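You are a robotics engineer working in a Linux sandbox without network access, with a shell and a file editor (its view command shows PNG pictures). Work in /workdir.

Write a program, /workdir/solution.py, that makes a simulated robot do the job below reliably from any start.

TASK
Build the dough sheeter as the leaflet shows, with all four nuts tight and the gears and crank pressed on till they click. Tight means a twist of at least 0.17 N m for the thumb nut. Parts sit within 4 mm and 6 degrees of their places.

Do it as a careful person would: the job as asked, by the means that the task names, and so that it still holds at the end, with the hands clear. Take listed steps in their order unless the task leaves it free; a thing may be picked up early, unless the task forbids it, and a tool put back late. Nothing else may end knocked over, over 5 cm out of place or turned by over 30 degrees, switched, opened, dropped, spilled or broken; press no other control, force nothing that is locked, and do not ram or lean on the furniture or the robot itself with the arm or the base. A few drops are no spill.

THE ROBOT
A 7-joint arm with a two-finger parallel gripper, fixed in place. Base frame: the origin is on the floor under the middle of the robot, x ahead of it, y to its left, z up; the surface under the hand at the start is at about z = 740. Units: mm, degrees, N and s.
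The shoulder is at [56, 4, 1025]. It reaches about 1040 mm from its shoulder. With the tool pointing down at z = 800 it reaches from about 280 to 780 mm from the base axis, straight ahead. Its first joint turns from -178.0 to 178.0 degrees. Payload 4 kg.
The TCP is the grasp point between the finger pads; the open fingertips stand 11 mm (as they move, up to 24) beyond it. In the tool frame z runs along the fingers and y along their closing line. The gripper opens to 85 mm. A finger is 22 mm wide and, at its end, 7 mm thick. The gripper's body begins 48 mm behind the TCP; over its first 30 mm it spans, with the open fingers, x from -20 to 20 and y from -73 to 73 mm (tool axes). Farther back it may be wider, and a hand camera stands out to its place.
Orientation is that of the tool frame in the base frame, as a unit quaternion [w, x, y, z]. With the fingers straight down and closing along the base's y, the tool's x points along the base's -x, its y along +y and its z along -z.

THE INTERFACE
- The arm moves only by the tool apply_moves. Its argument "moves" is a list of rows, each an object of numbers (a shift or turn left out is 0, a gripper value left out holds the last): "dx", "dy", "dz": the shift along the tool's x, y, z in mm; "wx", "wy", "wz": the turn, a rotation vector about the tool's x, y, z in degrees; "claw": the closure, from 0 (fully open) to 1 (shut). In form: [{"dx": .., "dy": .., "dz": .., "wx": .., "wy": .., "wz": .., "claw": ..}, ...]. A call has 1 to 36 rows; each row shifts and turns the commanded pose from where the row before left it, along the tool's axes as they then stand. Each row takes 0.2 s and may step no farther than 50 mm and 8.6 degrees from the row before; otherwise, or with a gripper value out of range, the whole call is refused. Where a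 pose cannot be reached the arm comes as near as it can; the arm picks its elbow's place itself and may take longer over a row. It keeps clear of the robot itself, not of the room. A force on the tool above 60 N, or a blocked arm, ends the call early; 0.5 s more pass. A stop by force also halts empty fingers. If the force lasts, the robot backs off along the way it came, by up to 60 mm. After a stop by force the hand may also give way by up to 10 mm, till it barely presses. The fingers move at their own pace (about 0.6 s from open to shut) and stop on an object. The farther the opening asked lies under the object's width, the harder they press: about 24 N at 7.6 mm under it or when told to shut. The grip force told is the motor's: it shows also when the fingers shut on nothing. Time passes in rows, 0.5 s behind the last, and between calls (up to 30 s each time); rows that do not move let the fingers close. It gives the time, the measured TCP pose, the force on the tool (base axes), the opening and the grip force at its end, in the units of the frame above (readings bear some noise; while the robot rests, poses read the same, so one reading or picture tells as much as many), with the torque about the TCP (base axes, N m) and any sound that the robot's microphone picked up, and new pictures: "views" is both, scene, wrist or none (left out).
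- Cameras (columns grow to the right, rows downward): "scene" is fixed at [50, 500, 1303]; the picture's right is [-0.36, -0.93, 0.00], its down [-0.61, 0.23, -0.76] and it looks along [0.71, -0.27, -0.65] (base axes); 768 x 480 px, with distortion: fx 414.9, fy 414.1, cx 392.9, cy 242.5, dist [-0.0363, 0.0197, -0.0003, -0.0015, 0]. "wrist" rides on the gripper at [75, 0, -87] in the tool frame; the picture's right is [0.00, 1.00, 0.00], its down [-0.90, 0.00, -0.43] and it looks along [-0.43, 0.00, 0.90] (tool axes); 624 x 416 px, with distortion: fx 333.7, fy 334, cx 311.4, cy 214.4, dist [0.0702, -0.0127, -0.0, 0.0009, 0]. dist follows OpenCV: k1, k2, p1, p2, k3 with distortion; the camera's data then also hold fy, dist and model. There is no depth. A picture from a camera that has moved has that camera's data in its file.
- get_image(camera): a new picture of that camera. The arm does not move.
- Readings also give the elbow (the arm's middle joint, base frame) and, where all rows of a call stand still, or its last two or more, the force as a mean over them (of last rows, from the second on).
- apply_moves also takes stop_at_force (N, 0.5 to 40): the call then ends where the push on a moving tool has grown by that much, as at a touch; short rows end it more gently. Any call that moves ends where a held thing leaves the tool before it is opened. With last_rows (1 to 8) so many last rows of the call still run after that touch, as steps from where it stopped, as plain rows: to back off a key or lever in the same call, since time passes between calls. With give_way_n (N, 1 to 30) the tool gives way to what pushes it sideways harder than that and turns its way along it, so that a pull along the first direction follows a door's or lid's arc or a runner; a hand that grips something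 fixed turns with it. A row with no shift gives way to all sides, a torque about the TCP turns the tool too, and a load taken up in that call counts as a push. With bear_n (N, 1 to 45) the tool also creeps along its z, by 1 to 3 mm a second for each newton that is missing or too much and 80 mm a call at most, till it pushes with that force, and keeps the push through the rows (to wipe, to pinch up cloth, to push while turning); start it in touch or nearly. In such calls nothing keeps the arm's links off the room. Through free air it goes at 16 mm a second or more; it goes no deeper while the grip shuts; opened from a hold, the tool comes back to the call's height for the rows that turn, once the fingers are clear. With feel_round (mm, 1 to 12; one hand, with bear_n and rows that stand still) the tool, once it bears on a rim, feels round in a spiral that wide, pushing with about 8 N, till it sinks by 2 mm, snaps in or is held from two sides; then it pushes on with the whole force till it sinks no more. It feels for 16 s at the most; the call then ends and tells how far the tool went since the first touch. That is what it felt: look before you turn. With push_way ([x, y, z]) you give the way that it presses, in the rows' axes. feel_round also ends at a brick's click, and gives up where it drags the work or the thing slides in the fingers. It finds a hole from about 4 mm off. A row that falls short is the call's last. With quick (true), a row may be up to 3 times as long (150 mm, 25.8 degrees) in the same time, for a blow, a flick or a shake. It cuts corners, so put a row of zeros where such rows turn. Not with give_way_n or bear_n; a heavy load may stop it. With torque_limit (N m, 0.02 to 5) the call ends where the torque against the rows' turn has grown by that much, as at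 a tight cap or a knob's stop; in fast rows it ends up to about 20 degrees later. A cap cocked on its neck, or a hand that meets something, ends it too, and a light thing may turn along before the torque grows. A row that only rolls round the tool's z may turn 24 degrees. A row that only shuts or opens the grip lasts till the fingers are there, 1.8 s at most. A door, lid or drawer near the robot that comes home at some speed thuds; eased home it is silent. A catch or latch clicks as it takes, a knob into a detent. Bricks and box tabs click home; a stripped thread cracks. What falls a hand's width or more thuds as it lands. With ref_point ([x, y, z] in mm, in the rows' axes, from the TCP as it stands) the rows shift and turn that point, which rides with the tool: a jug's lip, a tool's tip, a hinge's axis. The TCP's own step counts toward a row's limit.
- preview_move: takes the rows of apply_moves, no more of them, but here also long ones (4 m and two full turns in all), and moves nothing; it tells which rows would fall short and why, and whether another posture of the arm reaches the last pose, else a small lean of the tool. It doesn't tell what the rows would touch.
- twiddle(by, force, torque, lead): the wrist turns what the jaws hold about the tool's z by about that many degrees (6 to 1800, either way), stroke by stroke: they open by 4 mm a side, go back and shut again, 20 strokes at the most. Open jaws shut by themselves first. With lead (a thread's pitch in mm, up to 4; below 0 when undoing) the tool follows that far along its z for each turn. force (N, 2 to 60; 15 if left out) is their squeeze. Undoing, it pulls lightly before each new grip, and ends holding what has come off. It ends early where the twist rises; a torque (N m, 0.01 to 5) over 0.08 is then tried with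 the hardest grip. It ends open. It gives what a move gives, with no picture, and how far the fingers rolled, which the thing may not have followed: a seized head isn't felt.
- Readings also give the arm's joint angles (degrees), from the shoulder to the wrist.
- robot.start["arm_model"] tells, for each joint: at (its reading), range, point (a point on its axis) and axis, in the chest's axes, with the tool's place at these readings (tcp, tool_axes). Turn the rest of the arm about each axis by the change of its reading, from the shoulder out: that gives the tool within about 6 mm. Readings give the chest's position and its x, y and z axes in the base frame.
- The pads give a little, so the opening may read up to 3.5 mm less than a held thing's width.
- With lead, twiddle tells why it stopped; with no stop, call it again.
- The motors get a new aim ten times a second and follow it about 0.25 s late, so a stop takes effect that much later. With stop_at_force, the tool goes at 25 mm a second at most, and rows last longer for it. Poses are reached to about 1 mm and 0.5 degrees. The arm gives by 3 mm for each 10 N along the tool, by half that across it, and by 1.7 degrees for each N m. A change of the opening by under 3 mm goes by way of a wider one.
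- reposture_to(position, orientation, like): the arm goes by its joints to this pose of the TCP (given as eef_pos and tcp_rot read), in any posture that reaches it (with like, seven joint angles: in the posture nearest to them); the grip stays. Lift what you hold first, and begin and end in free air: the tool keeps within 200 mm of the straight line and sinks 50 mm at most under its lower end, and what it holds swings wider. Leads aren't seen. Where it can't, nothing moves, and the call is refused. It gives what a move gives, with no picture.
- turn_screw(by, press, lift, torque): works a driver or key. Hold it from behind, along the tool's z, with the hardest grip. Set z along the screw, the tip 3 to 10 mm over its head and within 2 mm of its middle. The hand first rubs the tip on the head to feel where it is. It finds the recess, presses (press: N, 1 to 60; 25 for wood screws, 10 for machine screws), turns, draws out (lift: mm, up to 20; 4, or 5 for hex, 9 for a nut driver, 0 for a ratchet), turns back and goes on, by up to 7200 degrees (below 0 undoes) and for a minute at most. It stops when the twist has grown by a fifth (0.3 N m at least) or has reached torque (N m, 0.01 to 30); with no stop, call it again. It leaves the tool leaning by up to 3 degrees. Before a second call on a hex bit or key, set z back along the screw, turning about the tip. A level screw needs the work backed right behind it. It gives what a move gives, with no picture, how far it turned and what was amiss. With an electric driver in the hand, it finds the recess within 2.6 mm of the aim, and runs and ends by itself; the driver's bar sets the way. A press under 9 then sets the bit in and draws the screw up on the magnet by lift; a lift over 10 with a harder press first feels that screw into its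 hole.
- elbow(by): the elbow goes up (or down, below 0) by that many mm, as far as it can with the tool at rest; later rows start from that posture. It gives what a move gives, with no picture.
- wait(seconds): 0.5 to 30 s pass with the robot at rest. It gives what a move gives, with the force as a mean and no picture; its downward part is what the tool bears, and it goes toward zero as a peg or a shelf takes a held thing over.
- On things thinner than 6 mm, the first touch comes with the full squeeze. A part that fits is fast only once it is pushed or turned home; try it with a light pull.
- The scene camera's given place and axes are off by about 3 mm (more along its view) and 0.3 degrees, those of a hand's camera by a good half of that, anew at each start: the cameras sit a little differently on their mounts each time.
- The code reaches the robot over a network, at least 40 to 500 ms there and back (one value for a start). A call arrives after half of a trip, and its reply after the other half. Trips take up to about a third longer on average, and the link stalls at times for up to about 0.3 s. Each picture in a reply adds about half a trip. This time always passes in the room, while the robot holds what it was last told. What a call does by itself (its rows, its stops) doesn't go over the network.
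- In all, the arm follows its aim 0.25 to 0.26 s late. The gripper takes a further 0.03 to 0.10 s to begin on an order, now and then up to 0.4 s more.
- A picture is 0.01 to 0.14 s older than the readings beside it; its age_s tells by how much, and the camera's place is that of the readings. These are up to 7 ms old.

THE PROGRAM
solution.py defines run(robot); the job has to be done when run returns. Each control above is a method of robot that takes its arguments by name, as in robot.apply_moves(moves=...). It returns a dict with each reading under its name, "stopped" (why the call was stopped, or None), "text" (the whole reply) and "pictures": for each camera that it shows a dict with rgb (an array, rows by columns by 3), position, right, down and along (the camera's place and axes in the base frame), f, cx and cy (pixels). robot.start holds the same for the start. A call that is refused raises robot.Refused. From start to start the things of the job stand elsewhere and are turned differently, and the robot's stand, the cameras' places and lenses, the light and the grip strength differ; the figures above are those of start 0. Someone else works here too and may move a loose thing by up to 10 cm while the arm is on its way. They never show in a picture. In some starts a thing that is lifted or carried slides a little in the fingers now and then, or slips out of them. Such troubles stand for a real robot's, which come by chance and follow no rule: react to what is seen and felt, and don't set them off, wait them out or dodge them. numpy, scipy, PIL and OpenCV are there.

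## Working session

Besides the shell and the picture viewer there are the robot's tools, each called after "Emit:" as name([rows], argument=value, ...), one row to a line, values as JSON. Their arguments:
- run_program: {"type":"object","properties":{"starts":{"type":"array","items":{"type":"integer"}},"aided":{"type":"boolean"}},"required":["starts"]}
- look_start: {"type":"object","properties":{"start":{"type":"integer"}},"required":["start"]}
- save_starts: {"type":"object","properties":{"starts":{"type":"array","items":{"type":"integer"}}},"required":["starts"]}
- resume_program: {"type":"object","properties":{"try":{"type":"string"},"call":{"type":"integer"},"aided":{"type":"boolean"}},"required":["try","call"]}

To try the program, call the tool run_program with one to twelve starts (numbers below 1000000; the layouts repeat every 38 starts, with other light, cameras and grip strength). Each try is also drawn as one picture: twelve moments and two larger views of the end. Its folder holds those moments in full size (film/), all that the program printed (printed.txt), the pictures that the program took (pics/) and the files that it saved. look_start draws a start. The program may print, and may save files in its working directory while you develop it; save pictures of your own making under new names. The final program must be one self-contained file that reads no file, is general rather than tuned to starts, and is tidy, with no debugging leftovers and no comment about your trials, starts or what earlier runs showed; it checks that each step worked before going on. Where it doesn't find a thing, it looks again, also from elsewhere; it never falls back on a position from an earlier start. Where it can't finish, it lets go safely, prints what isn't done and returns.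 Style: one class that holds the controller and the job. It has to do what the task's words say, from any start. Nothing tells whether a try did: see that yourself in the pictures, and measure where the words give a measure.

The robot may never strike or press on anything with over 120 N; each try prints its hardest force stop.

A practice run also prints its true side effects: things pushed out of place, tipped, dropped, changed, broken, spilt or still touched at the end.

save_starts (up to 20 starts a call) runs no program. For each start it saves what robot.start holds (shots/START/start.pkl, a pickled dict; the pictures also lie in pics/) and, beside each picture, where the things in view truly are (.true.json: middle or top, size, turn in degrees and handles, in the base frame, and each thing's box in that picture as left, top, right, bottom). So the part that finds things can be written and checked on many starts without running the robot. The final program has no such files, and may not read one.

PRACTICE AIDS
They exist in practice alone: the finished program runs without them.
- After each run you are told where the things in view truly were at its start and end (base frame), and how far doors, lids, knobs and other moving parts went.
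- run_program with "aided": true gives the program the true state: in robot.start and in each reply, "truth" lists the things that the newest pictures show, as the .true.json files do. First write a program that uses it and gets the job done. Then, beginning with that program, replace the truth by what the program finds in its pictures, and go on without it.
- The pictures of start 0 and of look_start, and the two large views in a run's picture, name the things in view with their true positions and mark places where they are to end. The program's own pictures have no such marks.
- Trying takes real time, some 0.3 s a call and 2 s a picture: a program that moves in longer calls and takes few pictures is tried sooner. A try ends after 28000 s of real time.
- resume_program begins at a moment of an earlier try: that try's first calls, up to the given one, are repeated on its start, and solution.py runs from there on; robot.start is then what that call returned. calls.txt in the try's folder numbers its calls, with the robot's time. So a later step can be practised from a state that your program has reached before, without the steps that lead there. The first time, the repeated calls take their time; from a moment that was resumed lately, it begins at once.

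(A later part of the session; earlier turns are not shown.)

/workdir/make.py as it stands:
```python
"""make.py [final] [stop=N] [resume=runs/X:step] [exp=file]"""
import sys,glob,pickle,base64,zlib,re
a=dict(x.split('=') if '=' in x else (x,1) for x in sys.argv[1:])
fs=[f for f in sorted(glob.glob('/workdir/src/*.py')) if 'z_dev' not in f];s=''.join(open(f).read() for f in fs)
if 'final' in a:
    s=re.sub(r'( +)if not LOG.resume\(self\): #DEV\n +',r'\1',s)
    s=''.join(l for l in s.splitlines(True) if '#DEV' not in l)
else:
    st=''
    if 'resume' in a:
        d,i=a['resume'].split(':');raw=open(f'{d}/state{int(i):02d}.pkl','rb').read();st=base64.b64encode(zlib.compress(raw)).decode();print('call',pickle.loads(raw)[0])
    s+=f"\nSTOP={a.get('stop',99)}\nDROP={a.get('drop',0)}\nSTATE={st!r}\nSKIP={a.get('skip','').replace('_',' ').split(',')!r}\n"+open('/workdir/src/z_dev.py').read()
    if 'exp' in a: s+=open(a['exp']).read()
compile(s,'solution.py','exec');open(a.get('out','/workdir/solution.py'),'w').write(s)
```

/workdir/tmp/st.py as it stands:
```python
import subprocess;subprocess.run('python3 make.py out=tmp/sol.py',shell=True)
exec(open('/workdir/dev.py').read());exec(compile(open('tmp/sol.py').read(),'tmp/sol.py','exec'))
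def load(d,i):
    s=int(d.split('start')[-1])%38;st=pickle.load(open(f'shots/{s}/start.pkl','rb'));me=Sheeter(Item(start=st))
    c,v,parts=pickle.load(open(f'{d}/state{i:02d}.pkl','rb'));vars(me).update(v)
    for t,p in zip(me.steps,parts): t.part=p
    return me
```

```bash
cd /workdir; cat src/c_see.py
```

```text
def colours(rgb, wood):
    """Masks of the colours that tell the parts apart, judged against the colour of the table's wood."""
    r, g, b = cv2.split(cv2.GaussianBlur(rgb, (0, 0), 0.8) * np.float32((185, 140, 100) / wood) + 4)
    neutral = (b > 0.72 * r) & (b < 1.2 * r)
    return dict(red=(r > 1.75 * g) & (b > 0.58 * g), blue=b > 1.2 * r, gold=(b < 0.56 * g) & (r < 1.9 * g),
                pale=neutral & (g > 135), steel=neutral & (g > 75), mirror=neutral | (g < 95), grey=neutral & (g < 190),
                dark=(b > 0.66 * r) & (b < 1.2 * r) & (g < 120),
                wood=(r > 1.15 * g) & (r < 1.6 * g) & (g > 1.2 * b) & (g < 1.75 * b) & (g > 50))


def bearings(view, blur):
    """For each of eight directions, where the picture has an edge across it within `blur` pixels."""
    if blur not in view.edges:
        smooth = cv2.GaussianBlur(view.rgb, (0, 0), 0.8)
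        gx, gy = cv2.Sobel(smooth, -1, 1, 0), cv2.Sobel(smooth, -1, 0, 1)
        c, s = (gx * gx - gy * gy).sum(2), (2 * gx * gy).sum(2)
        size = np.hypot(c, s) + 1e-6
        strength = ((np.sqrt(size) - 20) / 70).clip(0, 1) / size
        maps = []
        for a in np.arange(8) * np.pi / 4:
            m = cv2.dilate(np.float32(((c * np.cos(a) + s * np.sin(a) - 0.6 * size) / 0.3).clip(0, size) * strength),
                           np.ones((2 * blur - 1,) * 2))
            maps.append(np.uint8(255 * cv2.GaussianBlur(m, (0, 0), 0.5 * blur)))
        view.edges[blur] = np.array(maps)
    return view.edges[blur]


def inside(view, uv, margin=5):
    return ((uv > margin) & (uv < np.array(view.rgb.shape[1::-1]) - 1 - margin)).all(-1)


def unhidden(view, points, others):
    """Which points lie in the picture with none of the other (shape, pose) pairs before them."""
    eye = view.pose[:3, 3]
    q = put(inv(view.pose), points)
    seen = inside(view, project(view, q)) & (q[:, 2] > 20)
    rays = points - eye
    for shape, T in others:
        middle = put(T, shape.middle) - eye
        t = (rays @ middle / (rays * rays).sum(1)).clip(0, 1)
        near = seen & (np.linalg.norm(rays * t[:, None] - middle, axis=1) < shape.radius)
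        if near.any():
            seen[near] = ~shadowed(shape, put(inv(T), points[near]), put(inv(T), eye))
    return seen


def edges_of(view, pieces, others):
    """Points and directions, in the room, of what the picture shows of the edges of (shape, pose) pairs."""
    points, ways = [], []
    for i, (shape, T) in enumerate(pieces):
        p, w = outline(shape, put(inv(T), view.pose[:3, 3]))
        p = put(T, p)
        seen = unhidden(view, p, view.hand + others + pieces[:i] + pieces[i + 1:])
        points.append(p[seen])
        ways.append(w[seen] @ T[:3, :3].T)
    return np.vstack(points), np.vstack(ways)


def measure(view, points, ways, reach):
    """Per edge point: pixels to the picture's edge, a weight, and how the pixel moves across the edge with the point."""
    C = inv(view.pose)
    uv = project(view, put(C, points))
    rates = np.stack([project(view, put(C, points + 0.1 * e)) - uv for e in np.eye(3)], -1) * 10
    along = (rates @ ways[:, :, None])[:, :, 0]
    length = np.linalg.norm(along, axis=1) + 1e-9
    normal = along[:, ::-1] * (1, -1) / length[:, None]
    offset, contrast = trace(view, uv, normal, reach)
    return offset, (contrast / 25).clip(0, 1) ** 2, (normal[:, :, None] * rates).sum(1), length / np.linalg.norm(rates[:, 0], axis=1)


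def solve(J, offset, weight, reach, sigma, x):
    """Robust step for parameters that stand at x and are believed to lie within sigma of zero."""
    step, prior = np.zeros(len(x)), 1 / np.square(sigma)
    for _ in range(5):
        w = weight / (1 + ((offset - J @ step) / (0.25 * reach)) ** 2)
        step = np.linalg.solve(J.T @ (J * w[:, None]) + np.diag(prior), J.T @ (w * offset) - prior * x)
    return step


def fit(views, pieces, others, pivot, sigma, reaches=(6, 4, 3, 2, 2), focus=np.inf):
    """Moves (shape, pose) pairs as one onto the pictures' edges, by up to about sigma along and about the pivot's axes.

    Edges count less beyond `focus` from the pivot. Gives the motion, the share of the edges that were found, and how much edge was in sight.
    """
    x, motion, R = np.zeros(6), np.eye(4), pivot[:3, :3]
    for i, reach in enumerate(reaches):
        if i % 3 == 0:
            since = inv(motion)
            sights = [(v, *edges_of(v, [(s, motion @ T) for s, T in pieces], others)) for v in views]
            sights = [s for s in sights if len(s[1])]
            if not sights:
                return motion, 0.0, 0
        M, rows = motion @ since, []
        for view, points, ways in sights:
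            points = put(M, points)
            offset, found, rate, length = measure(view, points, ways @ M[:3, :3].T, reach)
            arm = points - put(motion, pivot[:3, 3])
            length = length / (1 + (np.linalg.norm(arm, axis=1) / focus) ** 4)
            rows.append(np.c_[offset, found, length, rate @ R, np.radians(cross(arm, rate)) @ R])
        rows = np.vstack(rows)
        offset, found, length, J = rows[:, 0], rows[:, 1], rows[:, 2], rows[:, 3:]
        step = solve(J, offset, found * length, reach, sigma, x)
        x += step
        motion = pivot @ pose(x[:3], x[3:]) @ inv(pivot)
    return motion, found * np.exp(-((offset - J @ step) / 1.1) ** 2) @ length / (length.sum() + 6), length.sum()


def scan(views, shape, poses, shifts, blur):
    """The best of all given poses, each tried at all given shifts, by the directions of the pictures' edges."""
    score, count = np.zeros((2, len(poses), len(shifts)))
    for view in views:
        maps, C = bearings(view, blur), inv(view.pose)
        for i, T in enumerate(poses):
            points, ways = outline(shape, put(inv(T), view.pose[:3, 3]), 1 + len(shape.points) // 170)
            q = put(C @ T, points)
            uv = project(view, q + np.r_[np.zeros((1, 3)), C[:3, :3].T][:, None])
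            along = project(view, q + ways @ (C @ T)[:3, :3].T) - uv[0]
            k = np.round(np.arctan2(-along[:, 0], along[:, 1]) * 8 / np.pi).astype(int) % 8
            uv = np.float32(uv[0] + np.tensordot(shifts, uv[1:] - uv[0], 1))
            w = cv2.remap(view.open.view(np.uint8), uv, None, cv2.INTER_NEAREST) * np.linalg.norm(along, axis=1)
            uv[..., 1] += k * maps.shape[1]
            score[i] += (cv2.remap(maps.reshape(-1, maps.shape[2]), uv, None, cv2.INTER_NEAREST) * w).sum(1) / 255
            count[i] += w.sum(1)
    score /= count + 0.15 * count.max() + 1e-6
    i, j = np.unravel_index(score.argmax(), score.shape)
    return pose(shifts[j]) @ poses[i], score[i, j]


def share(views, colour, points, others):
    """Share of the sights of these points that show the colour."""
    hits = []
    for view in views:
        u, v = project(view, put(inv(view.pose), points[unhidden(view, points, view.hand + others)])).round().astype(int).T
        hits.append(view.colours[colour][v, u])
    hits = np.concatenate(hits)
    return (hits.sum() + 0.25) / (len(hits) + 0.5)


def likeness(views, kind, T, others):
    """How well the pictures' colours agree with a thing of this kind at this pose, from 0 to 1."""
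    return min(1, share(views, kind.colour, put(T, kind.shape.bulk), others) / 0.5)


def marked(views, kind, T, others):
    """How well the pictures agree with the marks that tell a thing from its like."""
    return np.prod([1 - 0.4 * abs(share(views, 'wood', put(T, [(x + d, 0, 0) for d in (-3, 0, 3)]), others) - bare) for x, bare in kind.marks])


def isolated(views, kind, T, others):
    """How well a dark thing on the table stands out from what is round it, as the dark floor beyond the edge does not."""
    if kind.colour != 'dark' or put(T, kind.shape.skin)[:, 2].min() > TABLE + 5:
        return 1
    ring = np.array([put(at(*T[:2, 3], TABLE + 1, yaw), (kind.shape.radius + 6) * X) for yaw in range(0, 360, 20)])
    return min(1, (1 - share(views, 'dark', ring, others + [(kind.shape, T)])) / 0.8) ** 2


def grid(half, step):
    r = np.arange(-round(half / step), round(half / step) + 1) * step
    return np.array([(a, b, 0) for a in r for b in r], float)


REJECTED = [] #DEV
LYING, LEANING = (8, 8, 0.01, 0.01, 0.01, 10), (8, 8, 4, 6, 6, 10)
FLOOR = np.stack(np.meshgrid(np.arange(-200, 1150, 4.0), np.arange(-900, 1000, 4.0), [TABLE], indexing='ij'), -1)[:, :, 0]


def cell(points):
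    """Index of points in a map over FLOOR."""
    index = np.round((points - FLOOR[0, 0])[..., :2] / 4).astype(int).clip(0, np.array(FLOOR.shape[:2]) - 1)
    return index[..., 0], index[..., 1]


def silhouettes(view, things):
    """Mask of the pixels that (shape, pose) pairs cover, with a rim round them."""
    covered = np.zeros(view.rgb.shape[:2], np.uint8)
    for shape, T in things:
        for corners in shape.corners:
            cv2.fillConvexPoly(covered, cv2.convexHull(np.int32(project(view, put(inv(view.pose) @ T, corners)))), 1)
    return cv2.dilate(covered, np.ones((9, 9))) > 0


def from_above(views, colour, height, known=()):
    """Map over FLOOR of the share of the pictures that show this colour at this height over the table, known things apart."""
    hits, seen = np.zeros((2, *FLOOR.shape[:2]), np.float32)
    for view in views:
        q = put(inv(view.pose), FLOOR[::4, ::4] + height * Z)
        uv = np.float32(np.where(q[..., 2:] > 20, project(view, q), -999))
        uv = cv2.warpAffine(uv, np.float32([[4, 0, 0], [0, 4, 0]]), FLOOR.shape[1::-1], borderMode=cv2.BORDER_REPLICATE)
        shown = view.open & ~silhouettes(view, known)
        hits += sample(np.float32(view.colours[colour] & shown), uv)
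        seen += sample(np.float32(shown), uv)
    return hits / (seen + 0.2)


def peaks(cover, bulk, yaws, most):
    """Poses on the table at which the footprint of these points best matches a patch of a map over FLOOR."""
    left, top, width, height = cv2.boundingRect(np.uint8(cover > 0.2))
    if not width:
        return []
    window = np.s_[max(top - 8, 0):top + height + 8, max(left - 8, 0):left + width + 8]
    bins = np.arange(-0.5, 0.6 + 2 * (half := int(np.abs(bulk[:, :2]).max() * 1.3 / 4) + 8)) * 4 - 4 * half
    scores = []
    for yaw in yaws:
        foot = np.float32(np.histogram2d(*put(at(yaw=yaw), bulk)[:, :2].T, bins)[0] / len(bulk))
        scores.append(cv2.filter2D(cover[window], -1, cv2.GaussianBlur(foot, (0, 0), 0.7) - 0.7 * cv2.GaussianBlur(foot, (0, 0), 4)))
    best = np.max(scores, axis=0)
    i, j = np.nonzero((best > 0.1) & (best >= cv2.dilate(best, np.ones((9, 9)))))
    return [at(*FLOOR[window][i[k], j[k]], yaws[np.argmax([s[i[k], j[k]] for s in scores])]) for k in np.argsort(-best[i, j])[:most]]


def table_top(views):
    """Map over FLOOR of the wooden table."""
    wood = cv2.morphologyEx(np.uint8(from_above(views, 'wood', 0) > 0.5), cv2.MORPH_OPEN, np.ones((3, 3)))
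    rims = cv2.findContours(wood, cv2.RETR_EXTERNAL, cv2.CHAIN_APPROX_SIMPLE)[0]
    return cv2.fillConvexPoly(np.zeros_like(wood), cv2.convexHull(max(rims, key=cv2.contourArea)), 1)


def leaflet_pose(views, table):
    """The leaflet's foot is a pale strip of known length with the table before it and at both its ends."""
    pale, wood = from_above(views, 'pale', 3) * table, from_above(views, 'wood', 0)
    offsets, best = np.pad(np.mgrid[-240:241:4, -240:241:4].transpose(1, 2, 0), ((0, 0), (0, 0), (0, 1))), (0, None)
    for yaw in range(-180, 1, 3):
        x, y, _ = np.moveaxis(put(at(yaw=-yaw), offsets), -1, 0)
        strips = ((pale, (abs(x) < 206) & (y > 0) & (y < 14)), (wood, (abs(x) < 206) & (y < 0) & (y > -14)),
                  (wood, (abs(abs(x) - 224) < 10) & (abs(y - 5) < 10)))
        score = np.prod([cv2.filter2D(m, -1, np.float32(strip / strip.sum())) for m, strip in strips], axis=0)
        if score.max() > best[0]:
            best = score.max(), at(*FLOOR.reshape(-1, 3)[score.argmax()], yaw)
    return best[1] if best[0] > 0.15 else None


def judge(views, kind, T, others, sigma=LYING):
    """The merit and the pose of a resting thing that is fitted to the pictures from a pose nearby."""
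    motion, found, _ = fit(views, [(kind.shape, T)], others, pose(T[:3, 3]), sigma)
    return found * likeness(views, kind, motion @ T, others), motion @ T


def guesses(views, kind, rest, spot, yaws, others, sigma=LYING):
    """Poses, each with its merit, that a thing could have if it rests in this way near the spot, turned by one of the yaws."""
    shape = kind.shape
    middle = pose(put(rest, shape.bulk).mean(0) * (1, 1, 0))
    sight = [unhidden(v, put(spot @ rest, shape.bulk[:40]), v.hand + others).mean() / apart(v.pose, spot)[0] for v in views]
    views = [views[i] for i in np.argsort(sight)[::-1][:3] if sight[i] > 0]
    step = float(np.clip(shape.radius / 14, 2.5, 5))
    for group in yaws if views else ():
        blur = int(np.clip(round(step * 220 / apart(views[0].pose, spot)[0]) + 1, 2, 6))
        T, score = scan(views, shape, [spot @ middle @ at(yaw=yaw) @ inv(middle) @ rest for yaw in group], grid(4 * step, step), blur)
        if score > 0.25:
            merit, T = judge(views, kind, T, others, sigma)
            yield merit * marked(views, kind, T, others) * isolated(views, kind, T, others), T


def footprints(things):
    """Map over FLOOR of the ground that (shape, pose) pairs stand on."""
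    ground = np.zeros(FLOOR.shape[:2], np.uint8)
    for shape, T in things:
        cv2.fillConvexPoly(ground, cv2.convexHull(np.int32(cell(put(T, shape.skin))[::-1]).T.copy()), 1)
    return ground


def room_in(ground):
    """Map over FLOOR of the distance to the rim of a map's ground."""
    return 4 * cv2.distanceTransform(ground, cv2.DIST_L2, 5)


def leanings(kind):
    """Poses in which a thing has one side on the ground and the other on something else."""
    for (_, rest), axis in product(kind.ladder, (X, Y)):
        length = np.ptp(put(rest, kind.shape.skin) @ cross(Z, axis))
        for side, angle in product(BOTH, {min(40, np.degrees(rise / length)) for rise in (15, 32)}):
            T = pose(turn=side * angle * axis) @ rest
            yield at(z=-put(T, kind.shape.skin)[:, 2].min()) @ T


def sightings(views, kind, known, masked, rests, ground, level, most, sigma):
    """Merits and poses of a thing in each of the rests, at so many of the spots on a map's ground that show its colour.

    A ground at a level over the table is the base's plate, on which dark things show only by their edges.
    """
    @lru_cache(None)
    def cover(colour, height):
        return from_above(views, colour, level + height, masked) * ground

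    for rest in rests:
        bulk, upright = put(rest, kind.shape.bulk), abs(rest[2, 2]) > 0.999
        spin = max(kind.spin, 1) if upright else 360
        if kind.shape.radius > 37:
            yaws = [np.arange(-16, 17, 4) + turn for turn in range(0, spin, 180)]
        else:
            yaws = [np.arange(0, spin, 9)]
        if level and kind.colour == 'dark':
            spots = [pose(point) for point in FLOOR[::5, ::5][ground[::5, ::5] > 0] if sigma is LYING]
        else:
            colour = 'steel' if kind.colour == 'mirror' and upright else kind.colour
            spots = peaks(cover(colour, 2 * round(np.percentile(bulk[:, 2], 75) / 2)), bulk, np.arange(0, spin, 12), most)
        for spot in spots:
            yield from guesses(views, kind, rest, at(z=level) @ spot, yaws, known, sigma)


def discover(views, ground, names, known, tumbled=False, least=0.3):
    """Poses of things of the named kinds on a map's ground, apart from the known (shape, pose) pairs; the surest first.

    A tumbled thing may lie on any side, on the table or on the base's plate, and may lean on something.
    """
    base = [(shape, T) for shape, T in known if shape is KINDS['base'].shape]
    found, free, plate = [], ground * (1 - footprints(known)), ground * footprints(base)
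    for name in sorted(set(names)):
        kind, most, options = KINDS[name], 2 * names.count(name) + 6, []
        masked = [(shape, T) for shape, T in known if tumbled and (kind.colour in ('dark', 'mirror') or shape is not KINDS['base'].shape)]
        ways = [(1, kind.rests, free, 0, most, LYING), (0.8 if kind.colour == 'dark' else 1, kind.rests, plate, PLATE, most, LYING),
                (0.85, leanings(kind), ground, 0, 2, LEANING), (0.8, leanings(kind), plate, PLATE, 1, LEANING)]
        for weight, *way in ways if tumbled else [(1, kind.rests[:1], free, 0, most, LYING)]:
            if all(merit < 0.6 for merit, _, _ in options):
                options += [(weight * merit, name, T) for merit, T in sightings(views, kind, known, masked, *way)]
        found += options
    names, taken = list(names), []
    for merit, name, T in sorted(found, key=lambda f: -f[0]):
        shape = KINDS[name].shape
        clash = any((depth(other, put(inv(U) @ T, shape.bulk)) < 0).mean() > 0.08
                    for other, U in known + [(KINDS[n].shape, U) for n, U, _ in taken])
        if merit > least and name in names and not clash:
            names.remove(name)
            taken.append((name, T, merit))
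        else: REJECTED.append((name, T, merit, clash)) #DEV
    return taken


def like_wood(pixels, wood):
    r, g, b = ((pixels + 1) / wood).T
    return (abs(r / g - 1) < 0.07) & (abs(b / g - 1) < 0.1) & (g > 0.4)


def wood_colour(rgb):
    """Colour of the table, which is the strongest brown in a picture of it."""
    pixels = np.float32(rgb[::4, ::4]).reshape(-1, 3) + 1
    r, g, b = pixels.T
    brown = pixels[(r > 1.1 * g) & (r < 1.7 * g) & (g > 1.1 * b) & (g < 1.8 * b) & (g > 40)]
    wood = np.median(brown[np.argsort(brown[:, 2] / brown[:, 0])[:len(brown) // 2]], axis=0)
    for _ in range(2):
        wood = np.median(pixels[like_wood(pixels, wood)], axis=0)
    return wood


def make_view(picture, tool, width, wood):
    """A picture of the hand's camera with what is needed to measure in it; wood is the table's colour."""
    rgb, given = np.float32(picture['rgb']), np.eye(4)
    given[:3] = np.column_stack([picture[key] for key in ('right', 'down', 'along', 'position')])
    given[:3, :3] = Rotation.from_matrix(given[:3, :3]).as_matrix()
    view = Item(rgb=rgb, given=given, pose=given, dist=picture['dist'], edges={}, tool=tool, hand=[(fingers(round(width)), tool)],
                K=np.array([[picture['f'], 0, picture['cx']], [0, picture['fy'], picture['cy']], [0, 0, 1]]))
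    view.open = ~silhouettes(view, view.hand)
    pixels = rgb[::4, ::4][view.open[::4, ::4]]
    wooden = pixels[like_wood(pixels, wood)]
    view.colours = colours(rgb, wood * (np.median(wooden[:, 1]) / wood[1] if len(wooden) > 500 else 1))
    return view


def calibrate(views, things):
    """The camera's true pose in its given frame, from pictures of several (shape, pose) pairs that lie on the table."""
    x, sigma = np.zeros(6 + 3 * len(things)), np.r_[2.5, 2.5, 2.5, 0.25, 0.25, 0.25, np.full(3 * len(things), 8)]
    for reach in (5, 3, 2, 2):
        moved = [(shape, pose((*d[:2], 0)) @ T @ at(yaw=d[2])) for (shape, T), d in zip(things, x[6:].reshape(-1, 3))]
        rows = []
        for view in views:
            view.pose = view.given @ pose(x[:3], x[3:6])
            for i, (shape, T) in enumerate(moved):
                if not inside(view, project(view, put(inv(view.pose) @ T, shape.bulk))).any():
                    continue
                points, ways = edges_of(view, [(shape, T)], moved[:i] + moved[i + 1:])
                if len(points):
                    offset, found, rate, length = measure(view, points, ways, reach)
                    J, R = np.zeros((len(points), len(x))), view.pose[:3, :3]
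                    J[:, :6] = -np.c_[rate @ R, np.radians(cross(points - view.pose[:3, 3], rate)) @ R]
                    J[:, 6 + 3 * i:9 + 3 * i] = np.c_[rate[:, :2], np.radians(cross(points - T[:3, 3], rate)[:, 2])]
                    rows.append(np.c_[offset, found * length, J])
        rows = np.vstack(rows)
        x += solve(rows[:, 2:], rows[:, 0], rows[:, 1], reach, sigma, x)
    return pose(x[:3], x[3:6])
```

```bash
cd /workdir; export OMP_NUM_THREADS=1; python3 make.py; python3 make.py out=tmp/sol.py; cat tmp/plan3.py; ls runs | tail -20
```

```text
exec(open('tmp/st.py').read())
def dry(me,show=False):
    notes=[];prof=[]
    def goto(T):
        me.aim=T;q=me.posture(T);me.reply=dict(me.reply,gripper_width=me.grasp.width if me.held else 85);me.reply['joint angles']=list(q)
    def travel(goal):
        t0=time.time();tight,free=me.route(goal,me.width())
        if me.held:
            sh,U=me.load()[0];P=tight+free
            prof.append((me.held.name,[(put(T@U,sh.skin)[:,2].min()-TABLE) for T in P],[(4*cv2.distanceTransform(me.table,cv2.DIST_L2,5))[cell((T@U)[:3,3])] for T in P],time.time()-t0))
            if tight: notes.append('tight '+me.held.name)
            bad=[T for T in P if me.posture(T)[3]>143 or me.posture(T)[5]>115]
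            if bad: notes.append(f'strain {me.held.name} {len(bad)}')
        goto(goal)
    def take(p,g):
        travel(me.hover(p.pose@g.same@g.pose));T=p.pose@g.same@g.pose;g.grip=inv(g.pose);me.held,me.grasp=p,g;goto(me.reachable(at(z=24)@T))
    def shift(part):
        for thing in sorted(me.loose(), key=lambda t: apart(t.pose, part.pose)[0])[:3]:
            g=me.plan_shift(thing)
            if g:
                notes.append(f'[shift {thing.name} {me.polar(thing.pose@g.same@g.pose)[[1,3,4]].round()} to {g.place[:2,3]}]');take(thing,g);travel(me.reachable(at(z=26)@g.place@g.pose));thing.pose=g.place;me.held=None;goto(me.hover(g.place@g.pose));return
            n=me.plan_nudge(thing)
            if n: notes.append(f'[nudge {thing.name} {me.polar(n[0])[[1,3,4,5]].round()} {n[1].round()}]');thing.pose=pose(unit(n[1])*70)@thing.pose;return
        raise RuntimeError('no grip')
    class Done(Exception): pass
    def drag(v):
        def close_on(h,g): notes.append(f'[drag {v.round()} by {h.name} {put(inv(me.base.pose)@h.pose@g.pose,12*Z).round()}]');raise Done
        me.close_on=close_on;me.travel=travel
        try: Sheeter.drag(me,v)
        except Done: me.move_base(pose(v))
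    me.shift,me.drag=shift,drag;goto(me.aim)
    for st in me.steps:
        if st.part: continue
        t0=time.time()
        for k in range(8):
            loose=[t for t in me.loose() if t.name==st.name]
            if not loose: notes.append('MISSING '+st.name);break
            p=min(loose,key=lambda t:apart(t.pose,me.base.pose@st.seat)[0]);g=me.plan(p,st)
            try:
                if g:
                    seat=me.base.pose@st.seat@g.spin;take(p,g);travel(pose(-me.way(st)*(st.travel+st.gap))@seat@g.pose)
                    p.pose=seat;p.seated=True;st.part=p;me.held=None;goto(me.hover(seat@g.pose));break
                me.make_room(p,st)
            except RuntimeError as e: notes.append(f'FAIL {st.name} {e}');me.held=None;break
        else: notes.append('LOOP '+st.name)
        if time.time()-t0>10: notes.append(f'{st.name} {time.time()-t0:.0f}s')
    if show:
        for n,h,e,t in prof: print(n[:8],f'{t:.1f}s edge{min(e):.0f}',' '.join(f'{x:.0f}' for x in h))
    return ' '.join(notes)
if __name__=='__main__':
    for s in sys.argv[1:]:
        if s!='-v': print(s[5:],dry(load(s,0),'-v' in sys.argv),flush=True)
019_start24
019_start25
019_start27
019_start28
019_start30
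019_start39
019_start96
020_start21
020_start24
020_start25
020_start39
020_start8
021_start21
021_start24
021_start25
021_start39
022_start0
022_start21
022_start24
022_start39
```

```bash
cd /workdir; export OMP_NUM_THREADS=1; ls -d runs/018* runs/019* runs/017* | tr '\n' ' '; (timeout 280 python3 tmp/plan3.py $(ls -d runs/018*|head -6) > tmp/p1.txt 2>&1 &  timeout 280 python3 tmp/plan3.py $(ls -d runs/019*|head -6) > tmp/p2.txt 2>&1; wait); cat tmp/p1.txt tmp/p2.txt
```

```text
runs/017_start0 runs/017_start11 runs/017_start15 runs/017_start16 runs/017_start20 runs/017_start26 runs/017_start29 runs/017_start31 runs/017_start33 runs/017_start36 runs/017_start37 runs/017_start9 runs/018_start1 runs/018_start10 runs/018_start14 runs/018_start17 runs/018_start3 runs/018_start47 runs/018_start5 runs/018_start58 runs/018_start6 runs/018_start7 runs/018_start74 runs/018_start75 runs/019_start18 runs/019_start19 runs/019_start21 runs/019_start22 runs/019_start23 runs/019_start24 runs/019_start25 runs/019_start27 runs/019_start28 runs/019_start30 runs/019_start39 runs/019_start96 018_start1 [shift bronze bearing [713. -11. -17.] to [576. 364.]] [shift bronze bearing [695.  12. -38.] to [576. 364.]] [shift thumb nut [699.  -1. -10.] to [416. 432.]]
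018_start10 [shift top bearing [723. -20. -22.] to [376. 484.]] [shift thumb nut [685.   1. -10.] to [444. 408.]] [shift thumb nut [715.  -1. -10.] to [416. 432.]] [shift thumb nut [719.  -1. -10.] to [368. 468.]] MISSING feed bridge
018_start14 [shift bronze bearing [319. -14.  14.] to [536. 296.]] [shift gap block [686.  -6.  -8.] to [332. 488.]] [shift thumb nut [717. -10.  -2.] to [492. 356.]] [shift thumb nut [678.  -2. -20.] to [492. 356.]]
018_start17 [shift top bearing [672.  -1. -30.] to [336. 492.]] [nudge cap bar [658. -13. -34.  69.] [-71. -19.   0.]] [shift cap bar [723.  30.  -1.] to [348. 508.]] [nudge cap bar [ 725.    8.  -36. -129.] [-71. -19.   0.]] [nudge cap bar [ 719.  -28.  -25. -138.] [-71. -19.   0.]] [shift thumb nut [715.   1. -10.] to [328. 492.]] [shift thumb nut [677.  -1. -20.] to [328. 492.]]
018_start3 [shift bronze bearing [714. -10.  -2.] to [500. 372.]] [shift bronze bearing [720. -35. -19.] to [500. 372.]] [shift thumb nut [688.  -1. -10.] to [400. 380.]]
018_start47 [nudge cap bar [702.  -4. -37. -96.] [-52. -52.   0.]] [nudge cap bar [719.  -7. -18. -22.] [-63. -37.   0.]] [shift thumb nut [685.  -1. -20.] to [320. 496.]]
019_start18 [nudge cap bar [ 699.   -5.  -19. -104.] [-63. -37.   0.]] [nudge cap bar [ 722.  -26.  -26. -134.] [-73.   0.   0.]] [nudge cap bar [ 708.   -4.  -19. -101.] [-63. -37.   0.]] [shift thumb nut [713.   2. -20.] to [396. 448.]] MISSING feed bridge
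019_start19 [shift bronze bearing [703.   0. -10.] to [480. 372.]] [nudge cap bar [707. -26. -26. -84.] [-52. -52.   0.]] [shift thumb nut [711.   0. -20.] to [416. 432.]]
019_start21 [nudge cap bar [ 713.  -16.  -10. -100.] [-52. -52.   0.]] [shift cap bar [711. -39. -11.] to [400. 444.]] [shift thumb nut [676. -10. -17.] to [464. 388.]]
019_start22 [nudge cap bar [721.   6. -18. -24.] [-73.   0.   0.]] [shift thumb nut [690.   1. -10.] to [460. 392.]] [shift thumb nut [675.  -1. -10.] to [424. 424.]] [shift thumb nut [667.  -0. -10.] to [320. 496.]]
019_start23 
019_start24 [shift bronze bearing [686.   4. -20.] to [356. 472.]] [shift thumb nut [668.   1. -10.] to [376. 460.]]
```

```bash
cd /workdir; python3 make.py
```

```text
(no output)
```

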